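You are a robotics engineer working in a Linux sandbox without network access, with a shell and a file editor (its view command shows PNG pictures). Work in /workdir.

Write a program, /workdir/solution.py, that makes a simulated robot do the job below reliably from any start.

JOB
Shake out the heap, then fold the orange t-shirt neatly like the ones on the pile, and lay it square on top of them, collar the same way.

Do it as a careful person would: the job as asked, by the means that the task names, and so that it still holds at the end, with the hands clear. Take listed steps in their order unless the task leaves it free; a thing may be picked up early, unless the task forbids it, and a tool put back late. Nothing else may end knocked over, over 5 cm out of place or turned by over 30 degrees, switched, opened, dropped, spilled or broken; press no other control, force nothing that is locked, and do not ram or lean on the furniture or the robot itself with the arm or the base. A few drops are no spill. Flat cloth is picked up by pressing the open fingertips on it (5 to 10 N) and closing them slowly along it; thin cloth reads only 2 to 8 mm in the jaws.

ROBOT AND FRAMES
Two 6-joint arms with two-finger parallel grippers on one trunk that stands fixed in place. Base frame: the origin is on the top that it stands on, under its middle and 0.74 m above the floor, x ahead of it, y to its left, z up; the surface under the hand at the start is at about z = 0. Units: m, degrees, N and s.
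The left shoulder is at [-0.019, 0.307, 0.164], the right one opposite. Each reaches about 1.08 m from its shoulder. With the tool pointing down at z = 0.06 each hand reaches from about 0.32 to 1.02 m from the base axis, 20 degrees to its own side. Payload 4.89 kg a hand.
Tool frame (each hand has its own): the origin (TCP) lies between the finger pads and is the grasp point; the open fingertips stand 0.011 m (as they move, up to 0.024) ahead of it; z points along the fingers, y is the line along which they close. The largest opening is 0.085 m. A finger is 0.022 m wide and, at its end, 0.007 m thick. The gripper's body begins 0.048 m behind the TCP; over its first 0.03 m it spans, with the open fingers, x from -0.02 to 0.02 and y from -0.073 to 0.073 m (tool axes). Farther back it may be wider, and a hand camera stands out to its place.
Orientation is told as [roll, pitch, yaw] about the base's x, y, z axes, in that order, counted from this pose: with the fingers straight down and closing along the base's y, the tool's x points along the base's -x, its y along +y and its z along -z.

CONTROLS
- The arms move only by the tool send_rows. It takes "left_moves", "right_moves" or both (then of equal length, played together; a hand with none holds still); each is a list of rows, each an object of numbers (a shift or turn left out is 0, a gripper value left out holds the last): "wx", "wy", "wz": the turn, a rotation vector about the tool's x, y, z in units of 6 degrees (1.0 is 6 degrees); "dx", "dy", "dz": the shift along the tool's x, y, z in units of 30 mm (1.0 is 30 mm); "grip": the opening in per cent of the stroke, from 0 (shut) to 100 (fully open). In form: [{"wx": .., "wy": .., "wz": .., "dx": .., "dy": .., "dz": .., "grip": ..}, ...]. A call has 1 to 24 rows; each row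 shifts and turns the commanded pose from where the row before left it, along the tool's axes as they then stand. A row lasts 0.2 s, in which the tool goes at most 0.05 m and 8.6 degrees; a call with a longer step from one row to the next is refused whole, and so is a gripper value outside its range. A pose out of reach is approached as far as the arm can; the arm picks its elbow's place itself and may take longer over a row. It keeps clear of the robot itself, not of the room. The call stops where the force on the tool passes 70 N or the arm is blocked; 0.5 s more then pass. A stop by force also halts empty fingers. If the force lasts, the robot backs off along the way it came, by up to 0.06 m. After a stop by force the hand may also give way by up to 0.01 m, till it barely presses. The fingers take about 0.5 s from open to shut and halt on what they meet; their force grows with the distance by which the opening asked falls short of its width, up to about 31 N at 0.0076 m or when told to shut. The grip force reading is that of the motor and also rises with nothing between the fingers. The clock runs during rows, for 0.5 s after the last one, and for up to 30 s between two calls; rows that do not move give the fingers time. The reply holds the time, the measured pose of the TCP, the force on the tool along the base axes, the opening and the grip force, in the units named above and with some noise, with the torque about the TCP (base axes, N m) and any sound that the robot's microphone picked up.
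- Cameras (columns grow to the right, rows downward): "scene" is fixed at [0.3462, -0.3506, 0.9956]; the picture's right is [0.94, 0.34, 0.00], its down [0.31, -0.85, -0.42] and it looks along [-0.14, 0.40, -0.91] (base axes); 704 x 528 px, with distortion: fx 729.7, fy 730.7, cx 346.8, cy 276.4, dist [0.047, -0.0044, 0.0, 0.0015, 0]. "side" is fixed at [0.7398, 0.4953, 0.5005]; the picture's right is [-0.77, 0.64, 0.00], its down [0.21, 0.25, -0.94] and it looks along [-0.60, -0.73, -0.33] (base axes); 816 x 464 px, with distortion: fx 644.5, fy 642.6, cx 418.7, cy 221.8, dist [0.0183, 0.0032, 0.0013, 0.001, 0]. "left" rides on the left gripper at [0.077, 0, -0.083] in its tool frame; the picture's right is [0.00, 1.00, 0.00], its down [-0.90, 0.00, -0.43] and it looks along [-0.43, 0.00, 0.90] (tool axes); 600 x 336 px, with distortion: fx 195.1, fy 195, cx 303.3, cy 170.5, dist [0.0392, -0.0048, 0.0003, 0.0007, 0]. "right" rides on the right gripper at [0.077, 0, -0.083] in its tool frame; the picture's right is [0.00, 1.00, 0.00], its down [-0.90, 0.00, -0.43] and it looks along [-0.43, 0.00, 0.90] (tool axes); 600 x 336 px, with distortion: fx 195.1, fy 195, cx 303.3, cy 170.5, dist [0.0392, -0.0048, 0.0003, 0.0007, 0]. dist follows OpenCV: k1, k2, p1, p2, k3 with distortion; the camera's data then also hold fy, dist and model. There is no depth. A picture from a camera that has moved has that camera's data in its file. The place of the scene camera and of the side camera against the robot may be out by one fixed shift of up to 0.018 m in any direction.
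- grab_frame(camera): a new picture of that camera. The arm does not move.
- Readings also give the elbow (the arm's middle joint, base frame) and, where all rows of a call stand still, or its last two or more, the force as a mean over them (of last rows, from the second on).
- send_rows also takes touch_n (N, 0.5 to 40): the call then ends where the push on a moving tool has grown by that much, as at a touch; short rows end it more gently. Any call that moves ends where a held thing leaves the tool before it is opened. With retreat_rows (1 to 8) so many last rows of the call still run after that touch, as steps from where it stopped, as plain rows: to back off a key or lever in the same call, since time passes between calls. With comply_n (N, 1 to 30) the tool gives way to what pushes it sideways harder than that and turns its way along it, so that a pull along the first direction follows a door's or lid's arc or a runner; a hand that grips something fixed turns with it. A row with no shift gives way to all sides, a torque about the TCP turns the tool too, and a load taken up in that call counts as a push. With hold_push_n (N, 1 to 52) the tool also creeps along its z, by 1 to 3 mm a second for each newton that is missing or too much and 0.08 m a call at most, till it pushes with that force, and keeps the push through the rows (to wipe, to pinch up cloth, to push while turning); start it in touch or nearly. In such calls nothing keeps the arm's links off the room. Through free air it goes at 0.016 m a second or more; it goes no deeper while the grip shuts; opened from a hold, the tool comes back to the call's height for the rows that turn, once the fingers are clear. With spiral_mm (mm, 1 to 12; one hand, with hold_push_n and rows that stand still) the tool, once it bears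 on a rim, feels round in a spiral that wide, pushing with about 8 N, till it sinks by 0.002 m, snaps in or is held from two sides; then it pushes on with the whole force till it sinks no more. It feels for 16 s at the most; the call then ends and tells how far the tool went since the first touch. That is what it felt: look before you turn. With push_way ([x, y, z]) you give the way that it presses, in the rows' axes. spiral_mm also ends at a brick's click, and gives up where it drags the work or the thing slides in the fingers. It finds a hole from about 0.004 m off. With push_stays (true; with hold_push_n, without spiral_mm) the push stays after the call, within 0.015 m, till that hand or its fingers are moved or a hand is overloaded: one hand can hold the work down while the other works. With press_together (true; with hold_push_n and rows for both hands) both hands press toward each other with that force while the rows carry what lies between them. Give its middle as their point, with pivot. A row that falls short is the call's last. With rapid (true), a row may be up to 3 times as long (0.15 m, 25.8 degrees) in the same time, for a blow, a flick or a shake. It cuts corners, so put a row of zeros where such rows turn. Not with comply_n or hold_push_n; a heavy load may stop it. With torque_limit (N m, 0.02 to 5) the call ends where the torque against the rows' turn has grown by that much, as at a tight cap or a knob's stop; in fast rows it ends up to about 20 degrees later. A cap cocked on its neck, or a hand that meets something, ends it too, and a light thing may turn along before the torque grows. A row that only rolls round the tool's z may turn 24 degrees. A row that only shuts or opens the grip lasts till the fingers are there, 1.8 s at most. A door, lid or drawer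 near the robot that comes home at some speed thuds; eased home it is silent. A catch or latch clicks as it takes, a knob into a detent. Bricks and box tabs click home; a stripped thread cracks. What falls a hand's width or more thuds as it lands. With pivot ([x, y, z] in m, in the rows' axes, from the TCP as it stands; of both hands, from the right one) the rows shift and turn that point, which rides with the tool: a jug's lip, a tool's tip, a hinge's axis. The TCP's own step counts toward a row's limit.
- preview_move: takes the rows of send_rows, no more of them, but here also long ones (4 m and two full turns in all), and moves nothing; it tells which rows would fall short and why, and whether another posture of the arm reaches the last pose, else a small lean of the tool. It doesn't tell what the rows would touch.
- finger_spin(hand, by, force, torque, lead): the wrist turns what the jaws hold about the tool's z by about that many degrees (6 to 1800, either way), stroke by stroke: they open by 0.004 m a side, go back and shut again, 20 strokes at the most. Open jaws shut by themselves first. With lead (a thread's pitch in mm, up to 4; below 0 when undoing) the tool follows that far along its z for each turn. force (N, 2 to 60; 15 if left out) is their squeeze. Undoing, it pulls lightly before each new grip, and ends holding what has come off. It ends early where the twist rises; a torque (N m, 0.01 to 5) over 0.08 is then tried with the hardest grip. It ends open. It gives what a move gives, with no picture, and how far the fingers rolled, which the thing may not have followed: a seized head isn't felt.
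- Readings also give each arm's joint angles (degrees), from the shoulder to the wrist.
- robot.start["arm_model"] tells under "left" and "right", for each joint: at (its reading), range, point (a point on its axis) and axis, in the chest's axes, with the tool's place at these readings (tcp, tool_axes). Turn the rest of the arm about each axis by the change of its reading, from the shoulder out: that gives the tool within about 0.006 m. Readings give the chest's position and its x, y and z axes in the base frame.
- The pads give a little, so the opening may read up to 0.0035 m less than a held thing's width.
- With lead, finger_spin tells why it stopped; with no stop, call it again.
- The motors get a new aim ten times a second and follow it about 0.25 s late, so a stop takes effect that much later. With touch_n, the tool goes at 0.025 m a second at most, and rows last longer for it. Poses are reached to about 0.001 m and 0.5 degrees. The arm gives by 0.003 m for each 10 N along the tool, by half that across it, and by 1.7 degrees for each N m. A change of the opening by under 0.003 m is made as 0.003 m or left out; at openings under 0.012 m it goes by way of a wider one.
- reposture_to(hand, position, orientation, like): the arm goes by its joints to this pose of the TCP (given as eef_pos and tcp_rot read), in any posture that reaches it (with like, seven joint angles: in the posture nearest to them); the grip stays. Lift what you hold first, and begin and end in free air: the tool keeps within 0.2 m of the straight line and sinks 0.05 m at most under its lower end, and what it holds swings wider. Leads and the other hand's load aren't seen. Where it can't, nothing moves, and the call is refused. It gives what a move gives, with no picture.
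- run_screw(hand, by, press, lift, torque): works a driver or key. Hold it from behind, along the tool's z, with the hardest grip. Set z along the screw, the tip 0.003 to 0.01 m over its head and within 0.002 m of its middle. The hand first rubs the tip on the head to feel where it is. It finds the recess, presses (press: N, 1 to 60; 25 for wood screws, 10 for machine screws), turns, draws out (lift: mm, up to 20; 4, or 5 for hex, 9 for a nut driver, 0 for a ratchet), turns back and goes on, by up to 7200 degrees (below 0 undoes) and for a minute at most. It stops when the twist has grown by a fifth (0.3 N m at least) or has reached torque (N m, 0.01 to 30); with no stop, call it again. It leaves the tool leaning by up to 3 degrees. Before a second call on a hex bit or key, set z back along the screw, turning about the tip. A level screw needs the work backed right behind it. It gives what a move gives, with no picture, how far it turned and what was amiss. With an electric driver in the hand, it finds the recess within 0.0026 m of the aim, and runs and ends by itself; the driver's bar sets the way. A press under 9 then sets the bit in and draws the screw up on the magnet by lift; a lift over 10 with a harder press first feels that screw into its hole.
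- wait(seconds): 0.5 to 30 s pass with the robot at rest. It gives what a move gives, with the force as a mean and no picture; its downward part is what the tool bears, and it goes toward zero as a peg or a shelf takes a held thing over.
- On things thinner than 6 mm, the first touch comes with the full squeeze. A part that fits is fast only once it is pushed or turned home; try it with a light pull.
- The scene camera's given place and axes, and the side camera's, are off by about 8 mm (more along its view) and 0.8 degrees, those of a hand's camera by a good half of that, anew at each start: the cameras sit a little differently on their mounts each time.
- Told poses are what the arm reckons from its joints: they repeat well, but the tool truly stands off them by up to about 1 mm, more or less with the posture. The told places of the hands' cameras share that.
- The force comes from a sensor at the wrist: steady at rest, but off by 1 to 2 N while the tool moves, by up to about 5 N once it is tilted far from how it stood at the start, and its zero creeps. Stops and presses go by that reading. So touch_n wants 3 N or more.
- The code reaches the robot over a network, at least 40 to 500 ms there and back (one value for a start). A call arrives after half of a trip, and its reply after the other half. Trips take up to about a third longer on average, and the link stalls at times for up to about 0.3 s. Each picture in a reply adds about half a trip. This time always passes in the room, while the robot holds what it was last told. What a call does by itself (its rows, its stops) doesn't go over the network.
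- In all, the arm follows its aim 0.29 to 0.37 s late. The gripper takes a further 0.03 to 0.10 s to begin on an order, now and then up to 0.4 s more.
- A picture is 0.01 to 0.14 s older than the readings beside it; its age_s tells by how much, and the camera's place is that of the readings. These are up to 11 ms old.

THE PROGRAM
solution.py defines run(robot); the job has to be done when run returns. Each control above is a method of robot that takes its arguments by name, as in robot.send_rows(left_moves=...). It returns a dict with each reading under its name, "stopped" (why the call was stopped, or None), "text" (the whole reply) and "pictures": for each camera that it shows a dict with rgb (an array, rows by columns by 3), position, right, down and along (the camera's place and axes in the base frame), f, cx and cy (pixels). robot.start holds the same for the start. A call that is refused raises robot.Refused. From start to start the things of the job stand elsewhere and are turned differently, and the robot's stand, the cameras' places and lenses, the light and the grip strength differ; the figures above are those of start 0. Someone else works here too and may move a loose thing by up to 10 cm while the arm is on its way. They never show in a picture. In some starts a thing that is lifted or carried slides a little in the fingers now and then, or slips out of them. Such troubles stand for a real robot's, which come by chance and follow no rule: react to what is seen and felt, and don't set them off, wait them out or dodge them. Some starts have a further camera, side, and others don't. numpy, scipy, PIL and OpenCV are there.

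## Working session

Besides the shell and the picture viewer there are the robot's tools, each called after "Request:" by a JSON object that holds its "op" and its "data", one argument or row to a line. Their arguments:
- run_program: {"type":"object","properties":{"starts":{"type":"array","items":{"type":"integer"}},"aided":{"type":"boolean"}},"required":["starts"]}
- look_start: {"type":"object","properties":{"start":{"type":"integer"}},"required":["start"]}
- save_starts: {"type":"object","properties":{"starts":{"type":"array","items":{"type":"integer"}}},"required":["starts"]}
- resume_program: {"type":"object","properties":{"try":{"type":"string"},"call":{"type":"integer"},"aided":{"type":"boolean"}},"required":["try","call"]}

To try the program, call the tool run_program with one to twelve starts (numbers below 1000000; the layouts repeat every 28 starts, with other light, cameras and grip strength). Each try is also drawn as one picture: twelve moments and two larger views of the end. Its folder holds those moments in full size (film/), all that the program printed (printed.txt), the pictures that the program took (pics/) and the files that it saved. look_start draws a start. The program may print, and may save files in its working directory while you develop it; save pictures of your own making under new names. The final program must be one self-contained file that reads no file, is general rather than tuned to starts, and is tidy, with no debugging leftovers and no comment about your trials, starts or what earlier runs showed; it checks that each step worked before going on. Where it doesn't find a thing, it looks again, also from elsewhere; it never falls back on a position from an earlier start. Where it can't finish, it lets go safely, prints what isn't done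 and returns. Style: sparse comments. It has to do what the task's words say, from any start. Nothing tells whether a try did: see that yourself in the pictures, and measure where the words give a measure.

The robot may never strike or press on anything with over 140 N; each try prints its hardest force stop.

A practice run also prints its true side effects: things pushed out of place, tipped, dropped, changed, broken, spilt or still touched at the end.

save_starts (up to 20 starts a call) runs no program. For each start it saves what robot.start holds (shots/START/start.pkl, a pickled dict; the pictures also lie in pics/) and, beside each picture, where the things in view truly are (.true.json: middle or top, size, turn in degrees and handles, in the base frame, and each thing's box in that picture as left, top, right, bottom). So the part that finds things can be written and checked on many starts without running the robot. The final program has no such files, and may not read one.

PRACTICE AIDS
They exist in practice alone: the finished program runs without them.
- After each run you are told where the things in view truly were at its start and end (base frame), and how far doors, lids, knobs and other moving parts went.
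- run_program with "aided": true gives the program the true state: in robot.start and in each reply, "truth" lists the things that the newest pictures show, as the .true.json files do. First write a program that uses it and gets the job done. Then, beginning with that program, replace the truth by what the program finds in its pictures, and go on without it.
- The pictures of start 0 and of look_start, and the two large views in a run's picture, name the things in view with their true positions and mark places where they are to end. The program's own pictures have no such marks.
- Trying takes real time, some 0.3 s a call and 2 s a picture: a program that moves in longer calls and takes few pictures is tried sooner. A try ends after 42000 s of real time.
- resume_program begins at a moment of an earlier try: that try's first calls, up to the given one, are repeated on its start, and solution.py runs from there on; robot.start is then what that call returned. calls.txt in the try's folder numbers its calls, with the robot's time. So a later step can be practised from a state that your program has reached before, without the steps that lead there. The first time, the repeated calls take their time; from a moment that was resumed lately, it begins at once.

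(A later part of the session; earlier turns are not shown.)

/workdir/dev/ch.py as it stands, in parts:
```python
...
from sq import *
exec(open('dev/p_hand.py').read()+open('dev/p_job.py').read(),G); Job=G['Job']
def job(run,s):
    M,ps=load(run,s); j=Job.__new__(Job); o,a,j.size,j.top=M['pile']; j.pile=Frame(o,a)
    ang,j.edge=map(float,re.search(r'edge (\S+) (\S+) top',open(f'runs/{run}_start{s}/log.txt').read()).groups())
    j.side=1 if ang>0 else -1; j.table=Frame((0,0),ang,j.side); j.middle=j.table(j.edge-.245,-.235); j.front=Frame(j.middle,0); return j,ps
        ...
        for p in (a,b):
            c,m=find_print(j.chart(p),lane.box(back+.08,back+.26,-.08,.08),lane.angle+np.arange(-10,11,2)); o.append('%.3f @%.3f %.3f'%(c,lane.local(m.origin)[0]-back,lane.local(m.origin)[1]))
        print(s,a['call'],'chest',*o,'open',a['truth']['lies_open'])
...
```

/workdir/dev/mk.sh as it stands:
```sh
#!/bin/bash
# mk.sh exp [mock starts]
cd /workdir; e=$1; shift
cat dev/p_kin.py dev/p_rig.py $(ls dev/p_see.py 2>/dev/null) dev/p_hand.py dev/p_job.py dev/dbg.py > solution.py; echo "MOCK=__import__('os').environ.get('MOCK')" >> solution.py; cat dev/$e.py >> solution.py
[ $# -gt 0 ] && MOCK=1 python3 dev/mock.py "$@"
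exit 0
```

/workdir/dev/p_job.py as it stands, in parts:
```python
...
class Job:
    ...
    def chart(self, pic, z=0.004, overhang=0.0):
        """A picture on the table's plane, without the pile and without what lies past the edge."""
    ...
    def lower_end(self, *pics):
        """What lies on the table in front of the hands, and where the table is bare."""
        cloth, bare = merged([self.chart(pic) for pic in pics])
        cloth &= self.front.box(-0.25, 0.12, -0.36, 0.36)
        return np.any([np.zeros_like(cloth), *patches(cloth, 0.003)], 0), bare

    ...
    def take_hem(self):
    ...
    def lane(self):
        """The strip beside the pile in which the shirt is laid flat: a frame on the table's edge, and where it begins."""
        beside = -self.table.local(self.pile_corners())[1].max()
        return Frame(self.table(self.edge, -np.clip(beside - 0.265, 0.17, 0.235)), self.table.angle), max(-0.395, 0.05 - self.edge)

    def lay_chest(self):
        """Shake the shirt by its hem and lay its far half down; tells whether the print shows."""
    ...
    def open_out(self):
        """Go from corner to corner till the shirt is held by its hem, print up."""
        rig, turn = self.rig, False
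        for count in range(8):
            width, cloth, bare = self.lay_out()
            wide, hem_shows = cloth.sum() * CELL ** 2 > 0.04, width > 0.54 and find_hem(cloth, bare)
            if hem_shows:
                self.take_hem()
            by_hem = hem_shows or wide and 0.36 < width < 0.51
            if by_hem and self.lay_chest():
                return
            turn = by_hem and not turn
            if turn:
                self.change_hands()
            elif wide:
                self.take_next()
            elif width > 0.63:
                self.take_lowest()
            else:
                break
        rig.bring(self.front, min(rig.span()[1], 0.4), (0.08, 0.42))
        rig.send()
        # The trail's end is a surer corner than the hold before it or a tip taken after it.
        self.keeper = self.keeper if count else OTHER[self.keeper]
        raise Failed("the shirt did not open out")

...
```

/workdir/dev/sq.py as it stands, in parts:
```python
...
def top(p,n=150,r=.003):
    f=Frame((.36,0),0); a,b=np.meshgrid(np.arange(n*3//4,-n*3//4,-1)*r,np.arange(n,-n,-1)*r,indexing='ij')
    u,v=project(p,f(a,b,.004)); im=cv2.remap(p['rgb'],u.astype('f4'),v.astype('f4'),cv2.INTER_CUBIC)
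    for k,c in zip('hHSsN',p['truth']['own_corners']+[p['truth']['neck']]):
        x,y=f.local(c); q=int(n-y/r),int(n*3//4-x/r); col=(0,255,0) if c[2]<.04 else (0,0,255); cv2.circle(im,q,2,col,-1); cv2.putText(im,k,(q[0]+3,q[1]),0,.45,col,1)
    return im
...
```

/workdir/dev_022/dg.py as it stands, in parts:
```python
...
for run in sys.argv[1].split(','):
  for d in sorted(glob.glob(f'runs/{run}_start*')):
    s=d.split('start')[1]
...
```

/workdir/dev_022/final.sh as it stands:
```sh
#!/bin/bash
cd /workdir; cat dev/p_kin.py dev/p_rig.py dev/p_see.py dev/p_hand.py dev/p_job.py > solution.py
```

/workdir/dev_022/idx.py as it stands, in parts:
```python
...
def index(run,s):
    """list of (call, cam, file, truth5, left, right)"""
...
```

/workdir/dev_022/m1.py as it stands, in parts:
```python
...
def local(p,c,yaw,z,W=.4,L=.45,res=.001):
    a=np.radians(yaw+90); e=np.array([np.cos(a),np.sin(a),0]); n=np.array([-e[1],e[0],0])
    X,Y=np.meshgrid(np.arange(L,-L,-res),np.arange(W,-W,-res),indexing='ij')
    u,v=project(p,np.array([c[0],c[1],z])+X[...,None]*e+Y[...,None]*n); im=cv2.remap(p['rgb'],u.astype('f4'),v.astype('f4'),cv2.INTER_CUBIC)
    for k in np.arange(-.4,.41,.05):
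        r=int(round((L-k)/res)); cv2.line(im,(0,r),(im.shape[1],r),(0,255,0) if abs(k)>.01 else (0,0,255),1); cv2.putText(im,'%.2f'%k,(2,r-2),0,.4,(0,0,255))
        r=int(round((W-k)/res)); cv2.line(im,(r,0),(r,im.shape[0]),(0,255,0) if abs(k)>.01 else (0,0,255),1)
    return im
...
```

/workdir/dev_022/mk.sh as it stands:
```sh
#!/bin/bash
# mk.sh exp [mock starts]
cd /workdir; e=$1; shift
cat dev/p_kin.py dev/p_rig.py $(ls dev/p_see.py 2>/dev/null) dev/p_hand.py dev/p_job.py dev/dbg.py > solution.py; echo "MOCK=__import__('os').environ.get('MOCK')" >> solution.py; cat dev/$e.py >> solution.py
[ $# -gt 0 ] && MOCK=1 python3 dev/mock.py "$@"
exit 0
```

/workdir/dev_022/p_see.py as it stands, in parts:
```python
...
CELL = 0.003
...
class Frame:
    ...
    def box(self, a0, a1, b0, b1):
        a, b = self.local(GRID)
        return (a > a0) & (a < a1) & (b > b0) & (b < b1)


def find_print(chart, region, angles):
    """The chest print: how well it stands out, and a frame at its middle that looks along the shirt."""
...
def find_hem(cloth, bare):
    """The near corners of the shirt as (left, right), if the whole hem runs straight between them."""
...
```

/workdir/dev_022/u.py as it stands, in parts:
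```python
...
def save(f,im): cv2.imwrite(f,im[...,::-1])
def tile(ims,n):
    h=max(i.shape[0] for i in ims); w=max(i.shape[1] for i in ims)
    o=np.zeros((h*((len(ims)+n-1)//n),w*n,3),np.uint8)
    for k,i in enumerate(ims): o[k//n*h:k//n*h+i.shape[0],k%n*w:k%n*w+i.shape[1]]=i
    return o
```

```bash
cd /workdir; cat dev/jd.py; python3 dev/sq.py 024 1206
```

```text
import sys
from t8 import *
# jd.py run starts : final top view of unaided tries in the pile's true frame (camera error taken out by the picture of the bare pile)
run=sys.argv[1]; ims=[]
for s in sys.argv[2].split(','):
    d=f'runs/{run}_start{s}'; L=int(s)%28; cam='left' if L==4 else 'right'
    tr=max([t for f in glob.glob(f'shots/{L}/pics/*.true.json') for t in json.load(open(f))['things'] if t['name'][0]=='f'],key=lambda t:t['centre'][2])
    F=Frame(tr['centre'],tr['yaw']+90); ps=[loadpic(f) for f in sorted(glob.glob(d+f'/pics/*_{cam}.png'))]
    last=ps[-1]; same=[p for p in ps[:-1] if np.linalg.norm(p['position']-last['position'])<.03]; bare=same[0]
    c=Chart(bare,.03); pa=[p for p in patches(c.cloth,.05) if sample(p,F.origin[None])[0]>.5][0]; _,f0,l0,w0=fit_folded(c.cloth,c.bare,pa); _,m0=find_print(Chart(bare,.039),F.box(-.1,.1,-.1,.1),F.angle+np.arange(-8,9,2))
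    shift=f0.origin-F(-.0035); G_=Frame(F.origin+shift,F.angle)
    c1=Chart(last,.052); _,m1=find_print(Chart(last,.06),F.box(-.1,.1,-.1,.1),F.angle+np.arange(-14,15,2))
    pa=[p for p in patches(c1.cloth,.05) if sample(p,F.origin[None])[0]>.5][0]; a,b=G_.local(GRID[pa])
    print(s,'bare pile %.3f x %.3f'%(l0,w0),'| outline a %.3f..%.3f b %.3f..%.3f'%(a.min(),a.max(),b.min(),b.max()),'| print shift %.3f %.3f turn %.1f'%(*m0.local(m1.origin),m1.angle-m0.angle))
    r=.001; n=240; a,b=np.meshgrid(np.arange(n,-n,-1)*r,np.arange(n,-n,-1)*r,indexing='ij')
    u,v=project(last,G_(a,b,.052)); im=cv2.remap(last['rgb'],u.astype('f4'),v.astype('f4'),cv2.INTER_CUBIC)
    g=im.astype(float); k=g[140:340,160:320].mean((0,1)); im=np.clip((g-k)*1.7+k*1.05,0,255).astype(np.uint8)
    for g,col in((0,(0,255,0)),(25,(0,0,255)),(-25,(0,0,255))): cv2.rectangle(im,(n-143-g,n-186-g),(n+143+g,n+186+g),col,1)
    cv2.putText(im,s,(5,20),0,.7,(255,0,0),2); ims.append(im)
save('v/fin.jpg',tile(ims,4))
```

View /workdir/v/a.jpg

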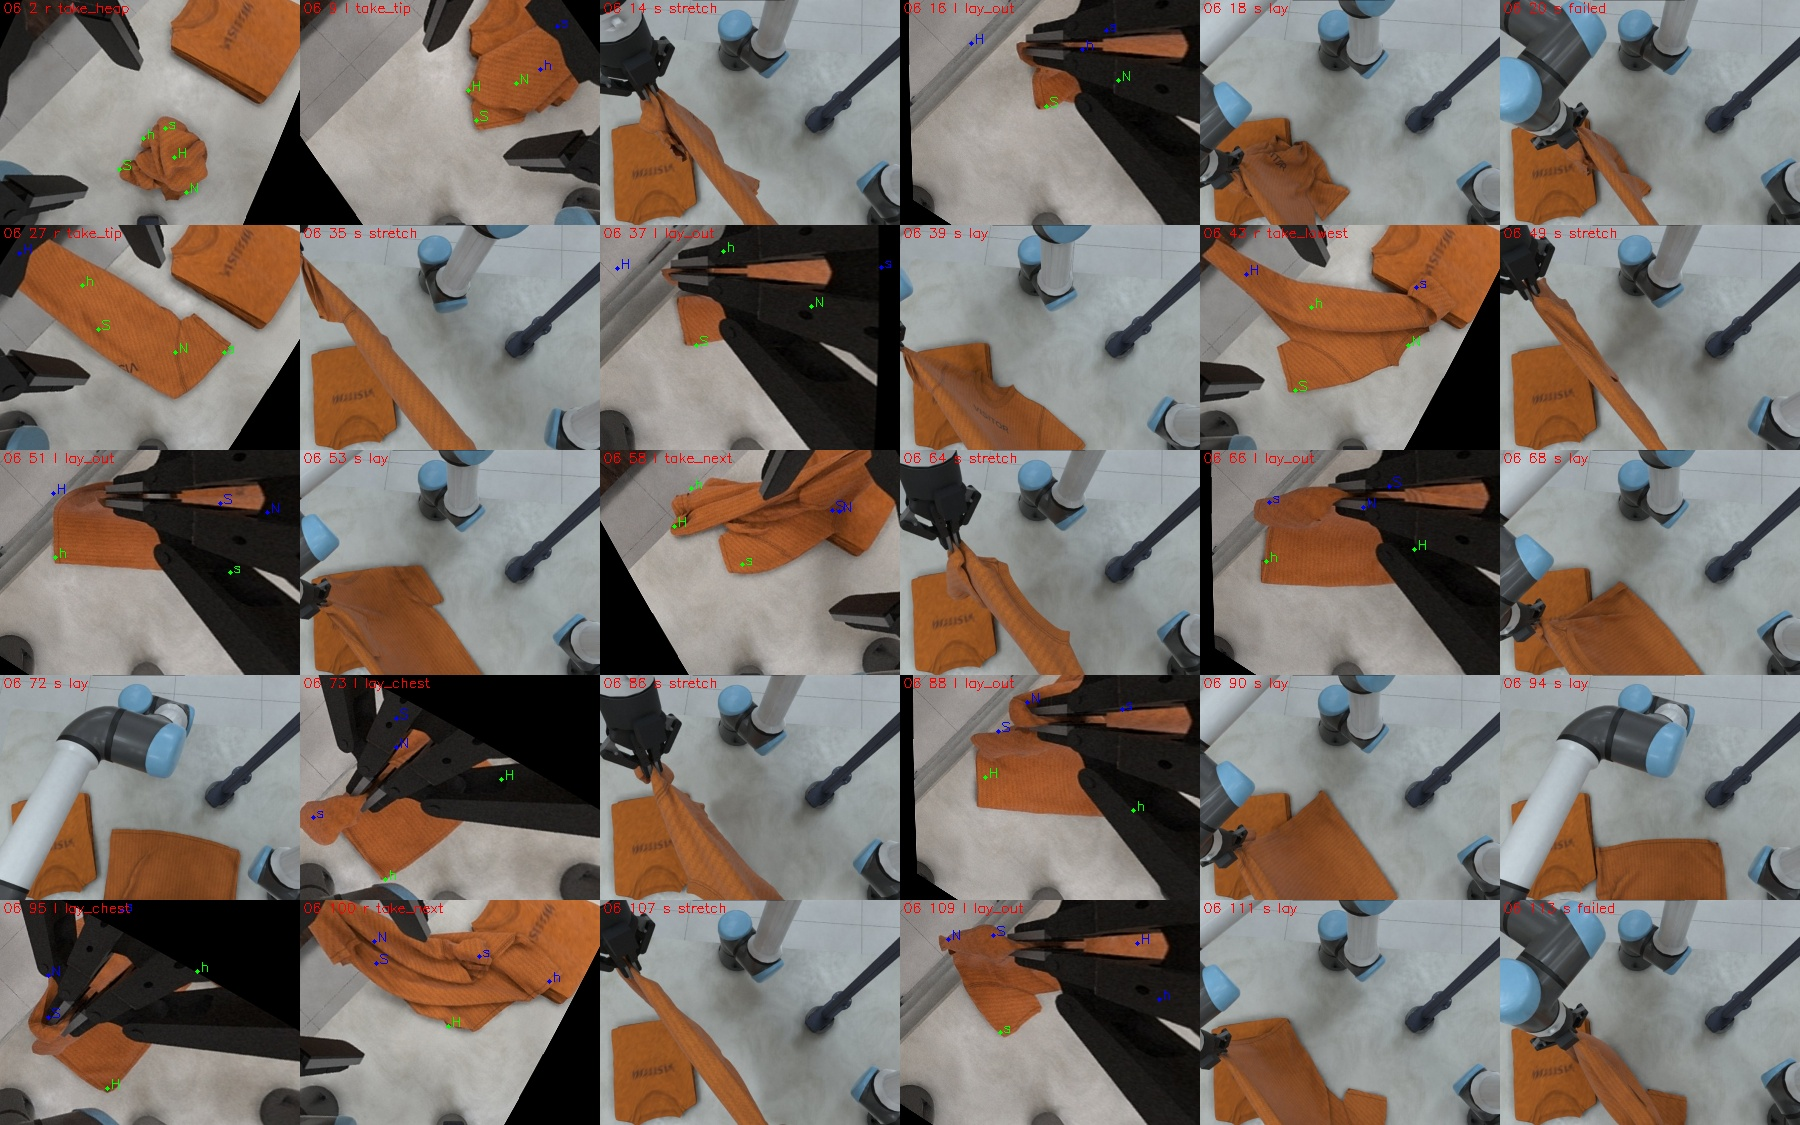

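View /workdir/runs/024_start1204/film.png

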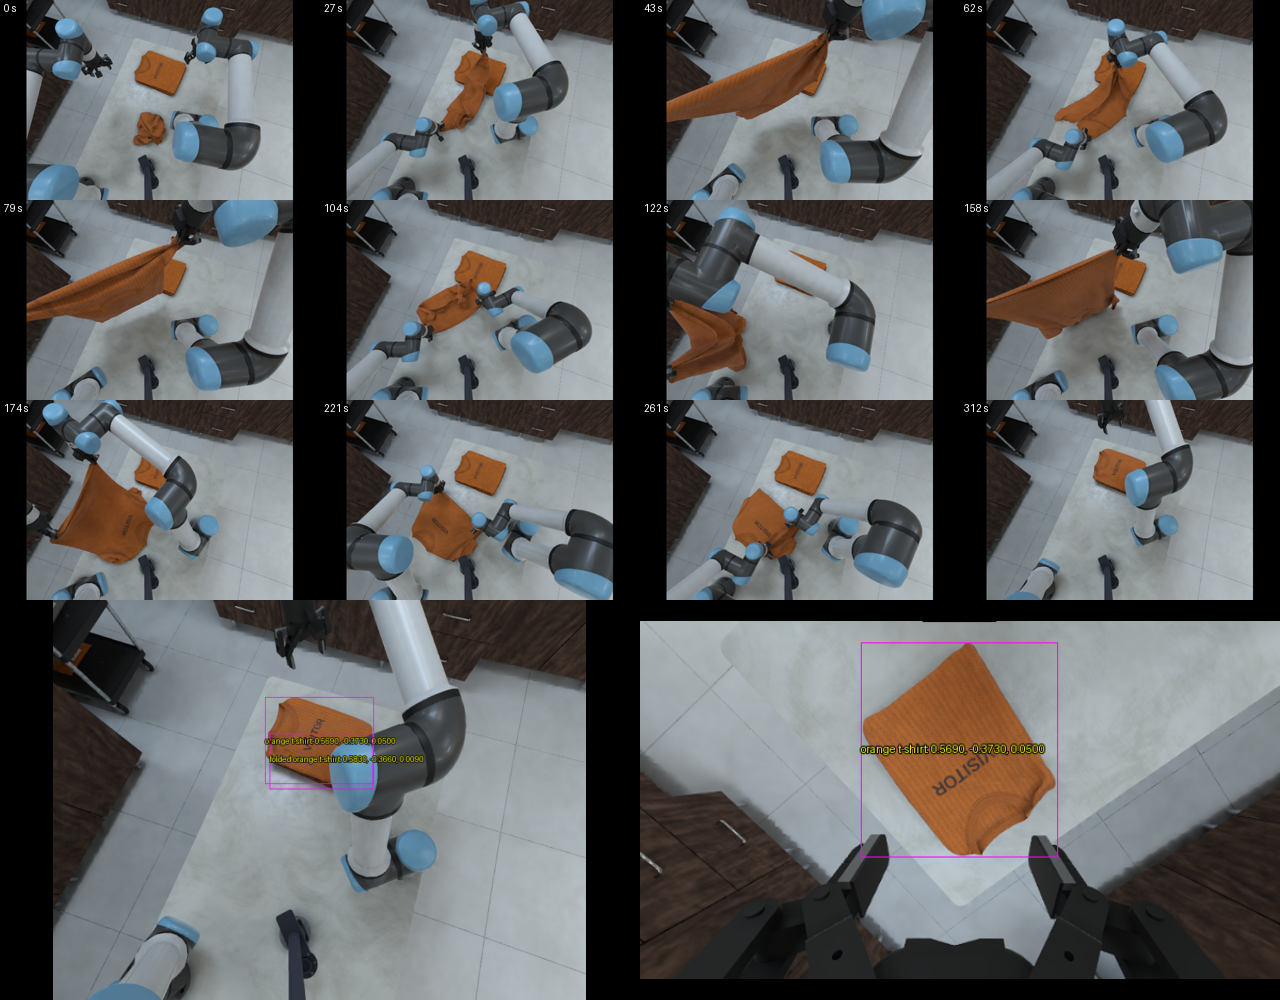

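```bash
cd /workdir && sed -i 's/back+.08,back+.26,-.08,.08/back+.05,back+.24,-.09,.09/' dev/ch.py && python3 dev/ch.py 024; cat > dev/lo.py <<'EOF'
from ch import *
ims=[]
for d in sorted(glob.glob('runs/024_start*')):
    s=d.split('start')[1]; j,ps=job('024',s)
    q=[p for p in ps if 'lay_out' in p['who']]
    for a,b in zip(q[::2],q[1::2]):
        cloth,bare=j.lower_end(a,b)
        if cloth.sum()*CELL**2<.03: continue
        A,B=top(a),top(b); im=np.concatenate([A[:,:150],B[:,150:]],1)
        cv2.putText(im,'%s %d %d'%(s[2:],a['call'],bool(find_hem(cloth,bare))),(3,12),0,.45,(255,0,0),1); ims.append(im)
save('v/a.jpg',tile(ims,6))
EOF
cd /workdir && python3 dev/lo.py
```

```text
1204 45 chest 0.032 @0.051 -0.024 0.027 @0.061 0.092 open 0.58
1204 18 lay area 0.007 False
1204 33 lay area 0.058 True
1204 63 lay area 0.089 False
1206 71 chest 0.018 @0.067 -0.035 0.010 @0.065 0.059 open 0.49
1206 93 chest 0.056 @0.104 0.085 0.056 @0.096 0.079 open 0.48
1206 16 lay area 0.018 False
1206 37 lay area 0.022 False
1206 51 lay area 0.070 False
1206 66 lay area 0.076 True
1206 88 lay area 0.080 True
1206 109 lay area 0.038 False
1208 35 chest 0.034 @0.056 0.039 0.027 @0.046 -0.035 open 0.54
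1208 23 lay area 0.052 True
1208 52 lay area 0.093 False
1211 50 chest 0.026 @0.097 0.034 0.017 @0.093 0.082 open 0.56
1211 24 lay area 0.018 False
1211 38 lay area 0.058 True
1211 67 lay area 0.092 False
1213 71 chest 0.027 @0.058 0.071 0.031 @0.049 0.011 open 0.55
1213 23 lay area 0.000 False
1213 44 lay area 0.000 False
1213 59 lay area 0.074 True
1213 88 lay area 0.099 False
1214 64 chest 0.027 @0.080 0.080 0.028 @0.075 0.090 open 0.53
1214 16 lay area 0.000 False
1214 37 lay area 0.006 False
1214 52 lay area 0.071 True
1214 81 lay area 0.096 False
1219 55 chest 0.025 @0.085 0.097 0.017 @0.080 0.046 open 0.58
1219 23 lay area 0.000 False
1219 43 lay area 0.050 True
1219 73 lay area 0.089 False
```

View /workdir/v/a.jpg

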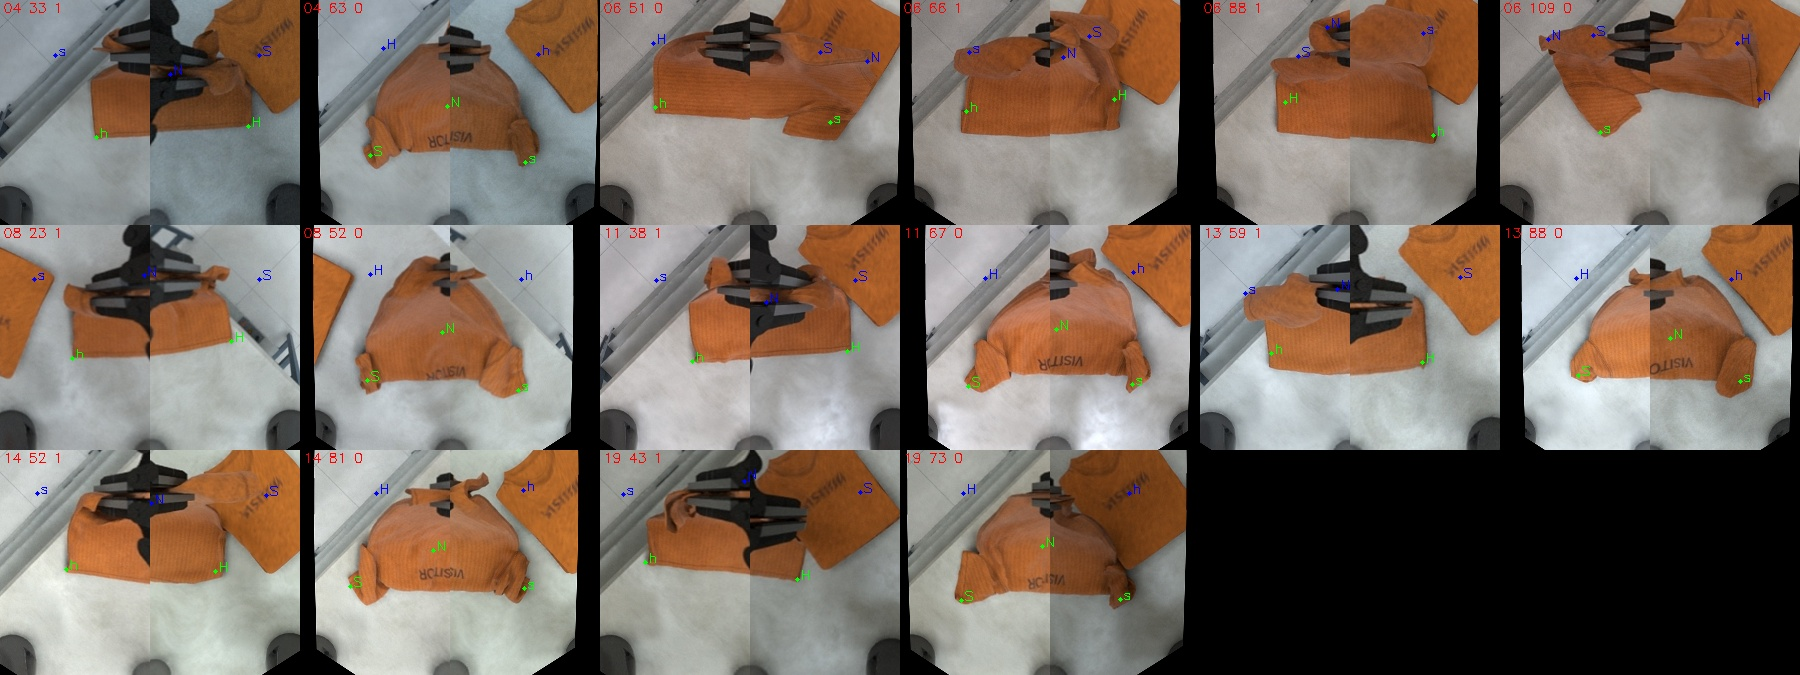

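```bash
cd /workdir && python3 - <<'EOF'
p='dev/p_job.py'; s=open(p).read()
old=s[s.index("            wide, hem_shows = "):s.index("            if by_hem and self.lay_chest():")]
new='''            wide, hem_shows = cloth.sum() * CELL ** 2 > 0.04, find_hem(cloth, bare)
            by_sleeves = hem_shows and width > 0.54
            if by_sleeves:
                self.take_hem()
            by_hem = by_sleeves or (wide and not hem_shows and 0.36 < width < 0.51)
'''
s=s.replace(old,new)
open(p,'w').write(s)
EOF
grep -n "open" runs/024_start1204/log.txt | sed -n 55,110p | cut -c1-200; cat dev/p_kin.py
```

```text
84: 54 send14 rapid t=148.4 r=3966  |l 0.357 0.106 0.615 F0.5,0.0,-0.9 o3.8 |r 0.355 -0.148 0.616 F0.2,-0.4,-1.5 o4.6 open [0.12]
85: 55 send4 t=149.9 r=3990  |l 0.357 0.126 0.615 F0.3,0.3,-0.9 o3.8 |r 0.355 -0.167 0.615 F0.8,-0.3,-1.0 o4.6 open [0.12]
86: 56 send4 t=151.5 r=4015  |l 0.357 0.145 0.615 F0.0,0.0,-0.9 o3.8 |r 0.355 -0.187 0.616 F0.5,-0.5,-1.3 o4.6 open [0.13]
87: 57 send4 t=153.1 r=4043  |l 0.357 0.166 0.615 F0.5,-0.1,-0.7 o3.8 |r 0.355 -0.207 0.616 F0.0,-0.2,-0.9 o4.6 open [0.13]
88: 58 send4 t=154.6 r=4071  |l 0.357 0.186 0.615 F0.1,-0.3,-0.8 o3.8 |r 0.356 -0.227 0.616 F0.5,-0.2,-0.9 o4.6 open [0.12]
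89: 59 send4 t=156.2 r=4100  |l 0.357 0.206 0.615 F0.2,-1.6,-1.0 o3.8 |r 0.355 -0.247 0.616 F0.3,1.2,-1.0 o4.6 open [0.1]
90: 60 send4 t=157.8 r=4130  |l 0.357 0.217 0.615 F0.3,-4.2,-0.7 o3.8 |r 0.356 -0.259 0.616 F0.0,3.8,-0.7 o4.6 open [0.09]
92:      T [[0.363, -0.261, 0.598], [0.383, 0.196, 0.595], [0.36, 0.238, 0.091], [0.32, -0.204, 0.096]] [0.366, 0.011, 0.003] open 0.09 top 0.623
94: 62 send20 rapid t=163.1 r=4230  |l 0.531 0.213 0.326 F-0.3,-4.4,-0.8 o3.8 |r 0.531 -0.256 0.325 F0.0,4.1,0.0 o4.6 open [0.44]
96:      T [[0.533, -0.264, 0.306], [0.551, 0.2, 0.294], [0.23, 0.239, 0.003], [0.21, -0.225, 0.001]] [0.378, 0.008, 0.002] open 0.44 top 0.326
98:      T [[0.532, -0.264, 0.306], [0.551, 0.2, 0.293], [0.23, 0.238, 0.003], [0.21, -0.225, 0.001]] [0.378, 0.008, 0.002] open 0.44 top 0.326
100:      T [[0.532, -0.264, 0.306], [0.551, 0.2, 0.293], [0.23, 0.238, 0.003], [0.21, -0.225, 0.001]] [0.378, 0.008, 0.002] open 0.44 top 0.326
102: 66 send21 rapid t=169.6 r=4372  |l 0.152 0.129 0.748 F0.3,0.3,-1.0 o3.8 |r 0.444 -0.184 0.746 F-0.6,0.1,-2.4 o4.6 open [0.09]
103: 67 send15 t=173.3 r=4443  |l 0.342 0.298 0.338 F0.5,-0.4,-1.1 o3.8 |r 0.635 0.003 0.340 F0.1,0.0,-0.7 o4.6 open [0.53]
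105:      T [[0.64, -0.001, 0.321], [0.352, 0.308, 0.301], [0.161, 0.176, 0.001], [0.481, -0.168, 0.001]] [0.188, -0.092, 0.002] open 0.53 top 0.344
107:      T [[0.64, -0.001, 0.322], [0.352, 0.307, 0.301], [0.161, 0.176, 0.001], [0.481, -0.168, 0.001]] [0.188, -0.092, 0.002] open 0.53 top 0.344
109: 70 send11 t=179.3 r=4616  |l 0.515 0.478 0.110 F-0.3,-0.3,-0.2 o3.8 |r 0.803 0.174 0.109 F-0.3,-1.0,-0.4 o4.6 open [0.79]
110: 71 send12 rapid t=183.4 r=4757  |l 0.167 0.144 0.739 F0.5,0.8,-1.2 o3.8 |r 0.456 -0.167 0.736 F0.1,-0.1,-1.8 o4.6 open [0.11]
111: 72 send6 t=185.4 r=4817  |l 0.056 0.022 0.615 F0.5,-0.3,-0.8 o3.8 |r 0.354 -0.276 0.615 F0.3,0.2,-0.3 o4.6 open [0.11]
112: 73 send20 t=191.0 r=4995  |l 0.399 0.361 -0.080 F0.4,-0.1,-0.4 o3.8 |r 0.692 0.061 -0.083 F0.1,-0.3,0.4 o4.6 open [0.7]
113: 74 send3 t=192.7 r=5039  |l 0.399 0.361 -0.080 F0.2,-0.2,-0.2 o50.8 |r 0.691 0.060 -0.083 F-0.1,-0.4,-0.1 o50.0 open [0.57]
115: 75 send14 rapid t=196.7 r=5081  |l 0.418 0.500 0.380 F0.0,-0.4,-0.6 o50.8 |r 0.358 0.042 0.401 F-0.7,0.1,0.2 o85.1 open [0.58]
117:      T [[0.653, 0.004, -0.214], [0.332, 0.321, -0.244], [0.086, 0.139, 0.002], [0.42, -0.273, 0.002]] [0.22, -0.061, 0.002] open 0.58 top 0.047
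118: 77 send7 rapid t=202.1 r=5099  |l 0.288 0.249 0.024 F-0.3,-0.2,0.2 o55.6 |r 0.543 -0.046 0.024 F0.4,-0.8,0.3 o55.3 open [0.58]
119: 78 send7 hold_ t=210.0 r=5345  |l 0.289 0.249 0.026 F-2.2,0.4,9.5 o3.8 |r 0.544 -0.046 0.027 F-0.1,1.1,11.1 o3.8 open [0.58]
120: 79 send8 rapid t=213.4 r=5452  |l 0.266 0.231 0.452 F0.3,-0.3,-1.3 o3.8 |r 0.514 -0.069 0.450 F0.0,-0.1,-1.5 o3.5 open [0.1]
121: 80 send18 rapid t=217.7 r=5627  |l 0.432 0.308 0.412 F0.2,-1.0,-1.3 o3.5 |r 0.063 0.179 0.411 F1.4,-0.4,-0.8 o3.5 open [0.11]
122: 81 send15 t=221.5 r=5729  |l 0.561 -0.040 0.031 F-0.1,0.4,2.2 o3.5 |r 0.193 -0.174 0.032 F-0.5,1.1,5.1 o3.8 open [0.47]
123: 82 send3 t=223.4 r=5776  |l 0.561 -0.039 0.030 F0.2,-0.3,-0.4 o39.5 |r 0.193 -0.174 0.032 F0.3,0.0,0.4 o39.9 open [0.48]
125: 83 send16 rapid t=227.6 r=5805  |l 0.418 0.500 0.379 F0.1,-0.5,0.1 o39.5 |r 0.317 0.080 0.396 F-0.8,0.0,0.3 o85.1 open [0.48]
127:      T [[0.064, 0.073, 0.002], [0.45, 0.178, -0.072], [0.501, 0.14, -0.088], [0.076, -0.009, 0.001]] [0.272, 0.223, 0.002] open 0.48 top 0.039
128: 85 send9 rapid t=233.2 r=5829  |l 0.169 0.087 0.025 F-0.4,0.0,2.1 o54.9 |r 0.257 -0.149 0.026 F0.3,-0.3,1.3 o55.6 open [0.48]
129: 86 send7 hold_ t=241.2 r=6046  |l 0.170 0.087 0.029 F0.2,-1.9,6.7 o4.6 |r 0.257 -0.149 0.029 F0.4,0.1,7.1 o6.3 open [0.46]
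130: 87 send3 t=243.9 r=6094  |l 0.170 0.087 0.030 F0.3,0.0,-0.3 o54.9 |r 0.256 -0.149 0.029 F1.2,-0.1,0.4 o55.3 open [0.47]
133:      T [[0.067, 0.076, 0.002], [0.446, 0.188, -0.059], [0.496, 0.148, -0.073], [0.074, -0.014, 0.001]] [0.256, 0.219, 0.002] open 0.47 top 0.037
135: 89 send14 rapid t=247.8 r=6111  |l 0.420 0.500 0.376 F0.1,-0.6,-0.1 o54.9 |r 0.318 0.077 0.397 F-0.5,0.8,0.0 o85.1 open [0.47]
137:      T [[0.067, 0.076, 0.002], [0.446, 0.188, -0.059], [0.496, 0.148, -0.073], [0.074, -0.014, 0.001]] [0.256, 0.219, 0.002] open 0.47 top 0.037
138: 91 send9 rapid t=253.2 r=6128  |l 0.156 0.080 0.026 F-0.3,0.1,1.2 o54.9 |r 0.238 -0.155 0.026 F0.0,-0.3,1.3 o55.3 open [0.47]
139: 92 send7 hold_ t=261.4 r=6278  |l 0.157 0.079 0.028 F1.7,0.2,8.0 o6.6 |r 0.239 -0.155 0.029 F-0.5,0.2,7.0 o6.3 open [0.46]
140: 93 send14 rapid t=265.7 r=6353  |l 0.228 0.113 0.575 F0.4,-0.6,-1.3 o6.3 |r 0.310 -0.136 0.576 F0.3,0.6,-1.1 o5.9 open [0.08]
141: 94 send18 t=270.1 r=6424  |l 0.585 -0.232 0.582 F-0.2,0.8,-0.6 o6.3 |r 0.405 -0.409 0.588 F0.0,0.4,-0.3 o5.9 open [0.08]
142: 95 send16 t=274.0 r=6489  |l 0.734 -0.406 0.307 F-0.7,0.6,-0.6 o6.3 |r 0.569 -0.599 0.338 F0.7,0.6,-0.6 o5.9 open [0.19]
143: 96 send16 t=278.0 r=6562  |l 0.570 -0.219 0.088 F0.4,-1.0,0.2 o5.9 |r 0.382 -0.384 0.087 F0.7,0.4,0.0 o5.9 open [0.28]
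144: 97 send3 t=279.5 r=6590  |l 0.570 -0.219 0.088 F0.4,-0.4,-0.1 o39.9 |r 0.382 -0.384 0.086 F0.2,0.6,-0.3 o39.9 open [0.29]
146: 98 send18 rapid t=284.0 r=6612  |l 0.424 0.500 0.381 F0.4,-0.5,-0.1 o39.9 |r 0.710 -0.374 0.118 F0.0,0.0,0.0 o44.8 open [0.29]
147: 99 send22 t=289.2 r=6663  |l 0.424 0.500 0.381 F0.2,-0.3,-0.4 o39.9 |r 0.597 -0.473 0.120 F0.6,-0.4,0.1 o45.1 open [0.29]
148:100 send22 t=294.4 r=6736  |l 0.424 0.500 0.381 F0.0,-0.2,-0.4 o39.9 |r 0.519 -0.542 0.171 F0.6,-0.4,0.5 o45.1 open [0.29]
149:101 send6 rapid t=296.5 r=6738  |l 0.424 0.500 0.381 F0.0,-0.1,-0.3 o39.9 |r 0.591 -0.235 0.121 F0.2,-0.1,0.3 o45.1 open [0.29]
150:102 send22 t=301.8 r=6819  |l 0.424 0.500 0.381 F0.0,-0.1,-0.3 o39.9 |r 0.476 -0.335 0.120 F1.1,-0.3,0.0 o45.1 open [0.3]
151:103 send22 t=306.9 r=6914  |l 0.424 0.500 0.381 F0.1,-0.1,-0.3 o39.9 |r 0.398 -0.404 0.170 F0.5,-0.6,-0.8 o45.1 open [0.3]
152:104 send4 rapid t=308.7 r=6916  |l 0.424 0.500 0.381 F0.2,-0.7,-0.3 o39.9 |r 0.631 -0.362 0.399 F0.2,-0.9,0.3 o85.1 open [0.3]
154:      T [[0.638, -0.245, 0.041], [0.67, -0.3, 0.04], [0.562, -0.297, 0.04], [0.624, -0.363, 0.048]] [0.723, -0.254, 0.041] open 0.3 top 0.072
157:      T [[0.638, -0.245, 0.041], [0.67, -0.3, 0.04], [0.562, -0.297, 0.04], [0.624, -0.363, 0.048]] [0.723, -0.254, 0.041] open 0.3 top 0.072
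158:END [{'name': 'orange t-shirt', 'centre': [0.569, -0.373, 0.05], 'corners': [[0.529, -0.574, 0.058], [0.794, -0.352, 0.04], [0.603, -0.165, 0.062], [0.358, -0.378, 0.055]], 'top_z': 0.072, 'own_co
"""Shake out a t-shirt, fold it, and lay it on a pile of folded ones.

The shirt is passed from corner to corner till it hangs by its hem, and is then laid flat with its print up.
Lifted by a line across it, it folds in half; lifted by a line along it and laid on the pile, both sides fold under.
"""

import contextlib
import itertools

import numpy as np
import cv2
from scipy import ndimage, optimize, stats
from scipy.spatial.transform import Rotation

HANDS = ("left", "right")
OTHER = {"left": "right", "right": "left"}
UP = np.array([0.0, 0.0, 1.0])
TOOL_DOWN = np.diag([-1.0, 1.0, -1.0])


class Failed(Exception):
    """A step did not work out."""


class NotSeen(Failed):
    """A picture does not show what it should."""


class Missed(Failed):
    """A pinch came up empty."""


class OutOfReach(Failed):
    """The cloth does not lie where a hand can take it."""


def unit(v):
    v = np.asarray(v, float)
    return v / max(np.linalg.norm(v), 1e-9)


def at(xy, z=0.0):
    return np.array([xy[0], xy[1], z], float)


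def heading(degrees):
    return np.array([np.cos(np.radians(degrees)), np.sin(np.radians(degrees)), 0.0])


def bearing(v):
    return np.degrees(np.arctan2(v[1], v[0]))


def wrapped(degrees, around=0.0):
    return (degrees - around + 180) % 360 - 180 + around


def spin(axis, degrees):
    return Rotation.from_rotvec(unit(axis) * np.radians(degrees)).as_matrix()


def turn_between(a, b):
    return np.degrees(np.arccos(np.clip((np.trace(a.T @ b) - 1) / 2, -1, 1)))


def down(yaw):
    return spin(UP, yaw) @ TOOL_DOWN


def blend(a, b, t):
    turn = Rotation.from_matrix(a[1].T @ b[1]).as_rotvec()
    return a[0] + (b[0] - a[0]) * t, a[1] @ Rotation.from_rotvec(turn * t).as_matrix()


# ---------------------------------------------------------------- kinematics

def gaps(a, b):
    """Distances between two lists of capsules (start, end, radius)."""
    p, d = a[:, None, :3], (a[:, 3:6] - a[:, :3])[:, None]
    q, e = b[None, :, :3], (b[:, 3:6] - b[:, :3])[None]
    r = p - q
    dd, ee, de = (d * d).sum(2) + 1e-9, (e * e).sum(2) + 1e-9, (d * e).sum(2)
    dr, er = (d * r).sum(2), (e * r).sum(2)
    s = np.clip((de * er - dr * ee) / (dd * ee - de * de + 1e-12), 0, 1)
    t = np.clip((de * s + er) / ee, 0, 1)
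    s = np.clip((de * t - dr) / dd, 0, 1)
    return np.linalg.norm(r + d * s[..., None] - e * t[..., None], axis=2) - a[:, None, 6] - b[None, :, 6]


def capsules(*items):
    return np.array([[*a, *b, r] for a, b, r in items], float).reshape(-1, 7)


def swollen(bodies, by):
    return bodies + np.array([0, 0, 0, 0, 0, 0, by])


MAST = capsules(((0, 0, 0), (0, 0, 0.04), 0.05), ((0.045, 0, 0.08), (-0.1, 0, 0.08), 0.035),
                ((-0.01, 0, 0.1), (-0.2, 0, 1.0), 0.03), ((-0.19, -0.04, 1.0), (-0.19, 0.04, 1.0), 0.07))


class Arm:
    UPPER, FORE, OFFSET, WRIST, HAND = 0.425, 0.392, 0.134, 0.1, 0.242

    def __init__(self, model, chest):
        self.base = np.array(model["point"][0]) + chest
        self.side = np.sign(self.base[1])
        self.low, self.high = np.delete(np.array(model["range"], float), 2, 0).T

    def _plane(self, pan):
        out = heading(-self.side * pan)
        return out, self.side * np.array([out[1], -out[0], 0.0])

    def chain(self, q):
        out, inward = self._plane(q[0])
        angles = np.radians([q[1], q[1] + q[2], q[1] + q[2] - q[3] + 90, q[1] + q[2] - q[3] + 180])
        upper, fore, link, normal = np.outer(np.sin(angles), out) + np.outer(np.cos(angles), UP)
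        elbow = self.base + 0.007 * inward + self.UPPER * upper
        wrist1 = elbow + self.FORE * fore
        wrist2 = wrist1 + (self.OFFSET - 0.007) * inward
        wrist3 = wrist2 + self.WRIST * link
        bend, roll = np.radians(q[4]), np.radians(q[5])
        z = normal * np.sin(bend) + inward * np.cos(bend)
        across = inward * np.sin(bend) - normal * np.cos(bend)
        x = -link * np.cos(roll) + across * np.sin(roll)
        y = -self.side * (link * np.sin(roll) + across * np.cos(roll))
        return inward, link, elbow, wrist1, wrist2, wrist3, wrist3 + self.HAND * z, np.column_stack([x, y, z])

    def pose(self, q):
        return self.chain(q)[-2:]

    def solve(self, p, axes, margin=3.0):
        """Joint angles with the elbow up, or None."""
        z = axes[:, 2]
        centre = p - self.HAND * z - self.base
        radius = np.hypot(centre[0], centre[1])
        if radius < self.OFFSET + 0.03:
            return None
        pan = -self.side * np.degrees(np.arctan2(centre[1], centre[0])) - np.degrees(np.arcsin(self.OFFSET / radius))
        out, inward = self._plane(pan)
        bend = np.degrees(np.arccos(np.clip(z @ inward, -1, 1)))
        if not 14 < bend < 166:
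            return None
        slope = np.arctan2(z @ out, z[2]) % (2 * np.pi) - np.pi / 2
        link = np.sin(slope) * out + np.cos(slope) * UP
        r, h = centre @ out - self.WRIST * np.sin(slope), centre[2] - self.WRIST * np.cos(slope)
        c = (r * r + h * h - self.UPPER ** 2 - self.FORE ** 2) / (2 * self.UPPER * self.FORE)
        if abs(c) > 0.985:
            return None
        elbow = np.arccos(c)
        lift = np.arctan2(r, h) - np.arctan2(self.FORE * np.sin(elbow), self.UPPER + self.FORE * c)
        across = unit(inward - z * (z @ inward))
        roll = np.arctan2(axes[:, 0] @ across, -axes[:, 0] @ link)
        q = np.array([pan, *np.degrees([lift, elbow, lift + elbow - slope + np.pi / 2]), bend, np.degrees(roll)])
        return q if np.all(q > self.low + margin) and np.all(q < self.high - margin) else None

    def body(self, q, opening=0.085):
        inward, link, elbow, wrist1, wrist2, wrist3, p, axes = self.chain(q)
        x, y, z = axes.T
        spread = (0.015 + 0.4 * opening) * y
        return capsules(
            (at(self.base, 0.0), at(self.base, 0.17), 0.072),
            (self.base, self.base + 0.15 * inward, 0.064),
            (self.base + 0.138 * inward, elbow + 0.131 * inward, 0.056),
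            (elbow + 0.14 * inward, elbow, 0.064),
            (elbow, wrist1, 0.045),
            (wrist1 - 0.01 * inward, wrist2, 0.046),
            (wrist2 - 0.015 * link, wrist3, 0.046),
            (wrist3 - 0.015 * z, p - 0.11 * z, 0.048),
            (p + 0.088 * x - 0.1 * z, p + 0.03 * x - 0.12 * z, 0.025),
            (p - 0.06 * z + spread, p - 0.06 * z - spread, 0.026),
            (p + opening / 2 * y, p - opening / 2 * y, 0.012))

    def room(self, q, opening, things, rim):
        """Least clearance of this arm from itself, the given capsules and the table up to its rim."""
        body = self.body(q, opening)
        own = min(gaps(body[:3], body[5:]).min(), gaps(body[3:5], body[7:]).min() + 0.02)
        ends = body[3:10, :6].reshape(-1, 2, 3)
        table = (np.maximum(ends[..., 2], ends @ rim[0] - rim[1] - 0.02) - body[3:10, 6:]).min()
        return min(own, gaps(body[2:], things).min(), table + 0.015)
```

```bash
cd /workdir && dev/mk.sh d2; for L in 6 26; do (FAULT=quiet MOCK=4 python3 dev/mock.py $L | tail -1) & done; wait; dev/final.sh; python3 -m pyflakes solution.py 2>&1 | head; wc -l solution.py; awk 'length>135' solution.py | wc -l; grep -n "#" solution.py; sed -n '/def lay_out/,/def lay_flat/p' solution.py
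```

```text
6 t=386 lowest next next hands next next hem hands ok
26 t=388 lowest next next hands next next hem hands ok
python3.13: No module named pyflakes
1424 solution.py
2
75:# ---------------------------------------------------------------- kinematics
183:# -------------------------------------------------------------------- motion
185:NIP = 0.02      # from the TCP to where pinched cloth leaves the fingers
186:APART = 0.018   # extra room between the two arms
462:# -------------------------------------------------------------------- vision
464:BODY = 0.233    # half the width of the shirt's body
688:# ------------------------------------------------------------- cloth handling
901:# ------------------------------------------------------------------- the job
903:HALF_FOLD = 0.195   # from the print to the half fold
904:SIDE_FOLD = 0.14    # from the shirt's middle to each side fold
905:REACH = 1.095       # from a shoulder to the fingertips, stretched out
906:INK = 0.11          # least contrast of the print
923:    # -- finding the things
1042:    # -- shaking out
1230:        # The trail's end is a surer corner than the hold before it or a tip taken after it.
1242:        # The shirt is longer than the table is deep: with the collar tucked under, little enough overhangs.
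1250:    # -- folding
1323:        # Where a hand cannot reach the far edge, the cloth is swung there, and drifts to that hand's side.
1368:    # -- the whole
    def lay_out(self):
        """Stretch and shake the shirt, and draw its lower end over the table; gives its width and how that end lies."""
        rig = self.rig
        rig.lift(HANDS, 0.1)
        rig.bring(self.front, min(rig.span()[1], 0.62), (0.05, 0.6), speed=0.35)
        width = rig.stretch()
        rig.shake(HANDS)
        rig.bring(self.front, width, (-0.1, 0.535), (0.1, 0.345), (0.22, 0.305))
        return width, *self.lower_end(*(rig.photo(h) for h in HANDS))

    def regrasp(self, merit):
        """While the keeper holds on, the other hand lets go and takes a tip of the lower end."""
        rig, hand = self.rig, OTHER[self.keeper]
        rig.release((hand,), 0.06)
        again(lambda: self.pinch_tip(hand, self.lower_end(rig.view(hand, self.front(-0.05)))[0], merit, 0.02, 0.055))

    def take_lowest(self):
        """Held diagonally, the shirt hangs short, with a sleeve lowest."""
        rig, front, other = self.rig, self.front, OTHER[self.keeper]
        side, (a, b) = rig.arm[other].side, front.local(GRID)
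        rig.bring(front, rig.span()[1], (0.08, 0.55), (-0.09, 0.47), (0.05, 0.28))
        rig.carry({other: front(0.14, 0.2 * side, 0.09), self.keeper: front(0.2, -0.3 * side, 0.23)})
        self.regrasp(0.25 * side * b - a - np.maximum(side * b - 0.1, 0))

    def take_next(self):
        """Keep the newer hold, and take the corner that hangs below it."""
        rig, front, other = self.rig, self.front, self.keeper
        side, (a, b), apart = rig.arm[other].side, front.local(GRID), min(rig.span()[1] - 0.03, 0.52)
        self.keeper = OTHER[other]

        def pair(ahead, aside, height, lead, rise):
            place = front(ahead, aside * side, height)
            return {self.keeper: place, other: place + apart * unit([lead, side, rise])}

        rig.bring(front, apart, (0.06, 0.68), speed=0.3)
        rig.carry(pair(-0.1, 0.08, 0.68, 0.25, 0.12))
        rig.settle()
        rig.carry(pair(0.1, -0.14, 0.39, 0.2, 0.1), pair(0.2, -0.28, 0.24, -0.1, -0.28))
        self.regrasp(-0.4 * side * b - a)

    def read_hem(self, pic):
        corners = find_hem(*self.lower_end(pic))
        if not corners:
            raise NotSeen("the hem does not lie straight")
        return corners

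    def take_hem(self):
        def pinch_corners():
            left, right = self.study(OTHER[self.near], self.front(-0.05), self.read_hem)
            hem = Frame(right, bearing(left - right) - 90)
            self.rig.pinch({"left": (left + 0.016 * hem.ahead - 0.022 * hem.left, hem.ahead), "right": (hem(0.016, 0.022), hem.ahead)})

        self.rig.bring(self.front, 0.3, (0.16, 0.18))
        self.rig.bring(self.front, 0.26, (0.14, 0.08))
        self.rig.release(HANDS, 0.06)
        again(pinch_corners)
        self.rig.lift(HANDS, 0.1)

    def change_hands(self):
        """Turn the shirt round: lay both held corners down in a row, and take each with the other hand."""
        rig, row = self.rig, Frame(self.front(0.07), 90 * self.side)
        rig.bring(Frame(self.front(0.02), 70 * self.side), 0.28, (0.15, 0.72), speed=0.3)
        rig.bring(Frame(self.front(-0.07), 80 * self.side), 0.22, (0.23, 0.72), (0.23, 0.27))
        rig.bring(row, 0.24, (0.04, 0.05), (-0.012, 0.015))
        corners = {OTHER[h]: (at(rig.tip(h)) + 0.012 * row.ahead, row.ahead) for h in HANDS}
        rig.release(HANDS, 0.04)
        for hand in HANDS:
            rig.park(hand)
        rig.pinch(corners)

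    def lane(self):
        """The strip beside the pile in which the shirt is laid flat: a frame on the table's edge, and where it begins."""
        beside = -self.table.local(self.pile_corners())[1].max()
        return Frame(self.table(self.edge, -np.clip(beside - 0.265, 0.17, 0.235)), self.table.angle), max(-0.395, 0.05 - self.edge)

    def lay_chest(self):
        """Shake the shirt by its hem and lay its far half down; tells whether the print shows."""
        rig, (lane, back) = self.rig, self.lane()
        width = min(rig.span()[1], 0.43) - 0.005
        rig.bring(lane, width, (back + 0.14, 0.73), speed=0.35)
        rig.shake(HANDS)
        rig.settle()
        rig.bring(lane, width, (back, 0.69), (back, 0.66), (-0.08, 0.39), (0, 0.32))
        chest, angles = lane.box(back + 0.05, back + 0.24, -0.09, 0.09), lane.angle + np.arange(-12, 13, 2)
        return any(find_print(self.chart(rig.photo(h)), chest, angles)[0] > INK for h in (self.near, OTHER[self.near]))

    def open_out(self):
        """Go from corner to corner till the shirt is held by its hem, print up."""
        rig, turn = self.rig, False
        for count in range(8):
            width, cloth, bare = self.lay_out()
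            wide, hem_shows = cloth.sum() * CELL ** 2 > 0.04, find_hem(cloth, bare)
            by_sleeves = hem_shows and width > 0.54
            if by_sleeves:
                self.take_hem()
            by_hem = by_sleeves or (wide and not hem_shows and 0.36 < width < 0.51)
            if by_hem and self.lay_chest():
                return
            turn = by_hem and not turn
            if turn:
                self.change_hands()
            elif wide:
                self.take_next()
            elif width > 0.63:
                self.take_lowest()
            else:
                break
        rig.bring(self.front, min(rig.span()[1], 0.4), (0.08, 0.42))
        rig.send()
        # The trail's end is a surer corner than the hold before it or a tip taken after it.
        self.keeper = self.keeper if count else OTHER[self.keeper]
        raise Failed("the shirt did not open out")

    def lay_flat(self):
```

```bash
cd /workdir && cat > dev/ch2.py <<'EOF'
from ch import *
ims=[]
for run in('023','024'):
  for d in sorted(glob.glob(f'runs/{run}_start*')):
    s=d.split('start')[1]; j,ps=job(run,s); lane,back=j.lane()
    for p in [p for p in ps if 'lay_chest' in p['who'] and p['cam']==j.near]:
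        c,m=find_print(j.chart(p),lane.box(back+.05,back+.24,-.09,.09),lane.angle+np.arange(-12,13,2))
        if c>.07:
            out=[]
            for sg in(1,1.6):
                q=dict(p,rgb=cv2.GaussianBlur(p['rgb'],(0,0),sg)); out.append(find_print(j.chart(q),lane.box(back+.05,back+.24,-.09,.09),lane.angle+np.arange(-12,13,2))[0])
            print(s,p['call'],'%.3f @%.3f %.3f %.1f'%(c,lane.local(m.origin)[0]-back,lane.local(m.origin)[1],m.angle-lane.angle),np.round(out,3)); im=p['rgb'].copy(); cv2.putText(im,'%s %.3f'%(s,c),(5,20),0,.6,(255,0,0),2); ims.append(im)
save('v/a.jpg',tile(ims,3))
EOF
python3 dev/ch2.py
```

```text
Traceback (most recent call last):
  File "/workdir/dev/ch2.py", line 6, in <module>
    for p in [p for p in ps if 'lay_chest' in p['who'] and p['cam']==j.near]:
                                                                     ^^^^^^
AttributeError: 'Job' object has no attribute 'near'
```

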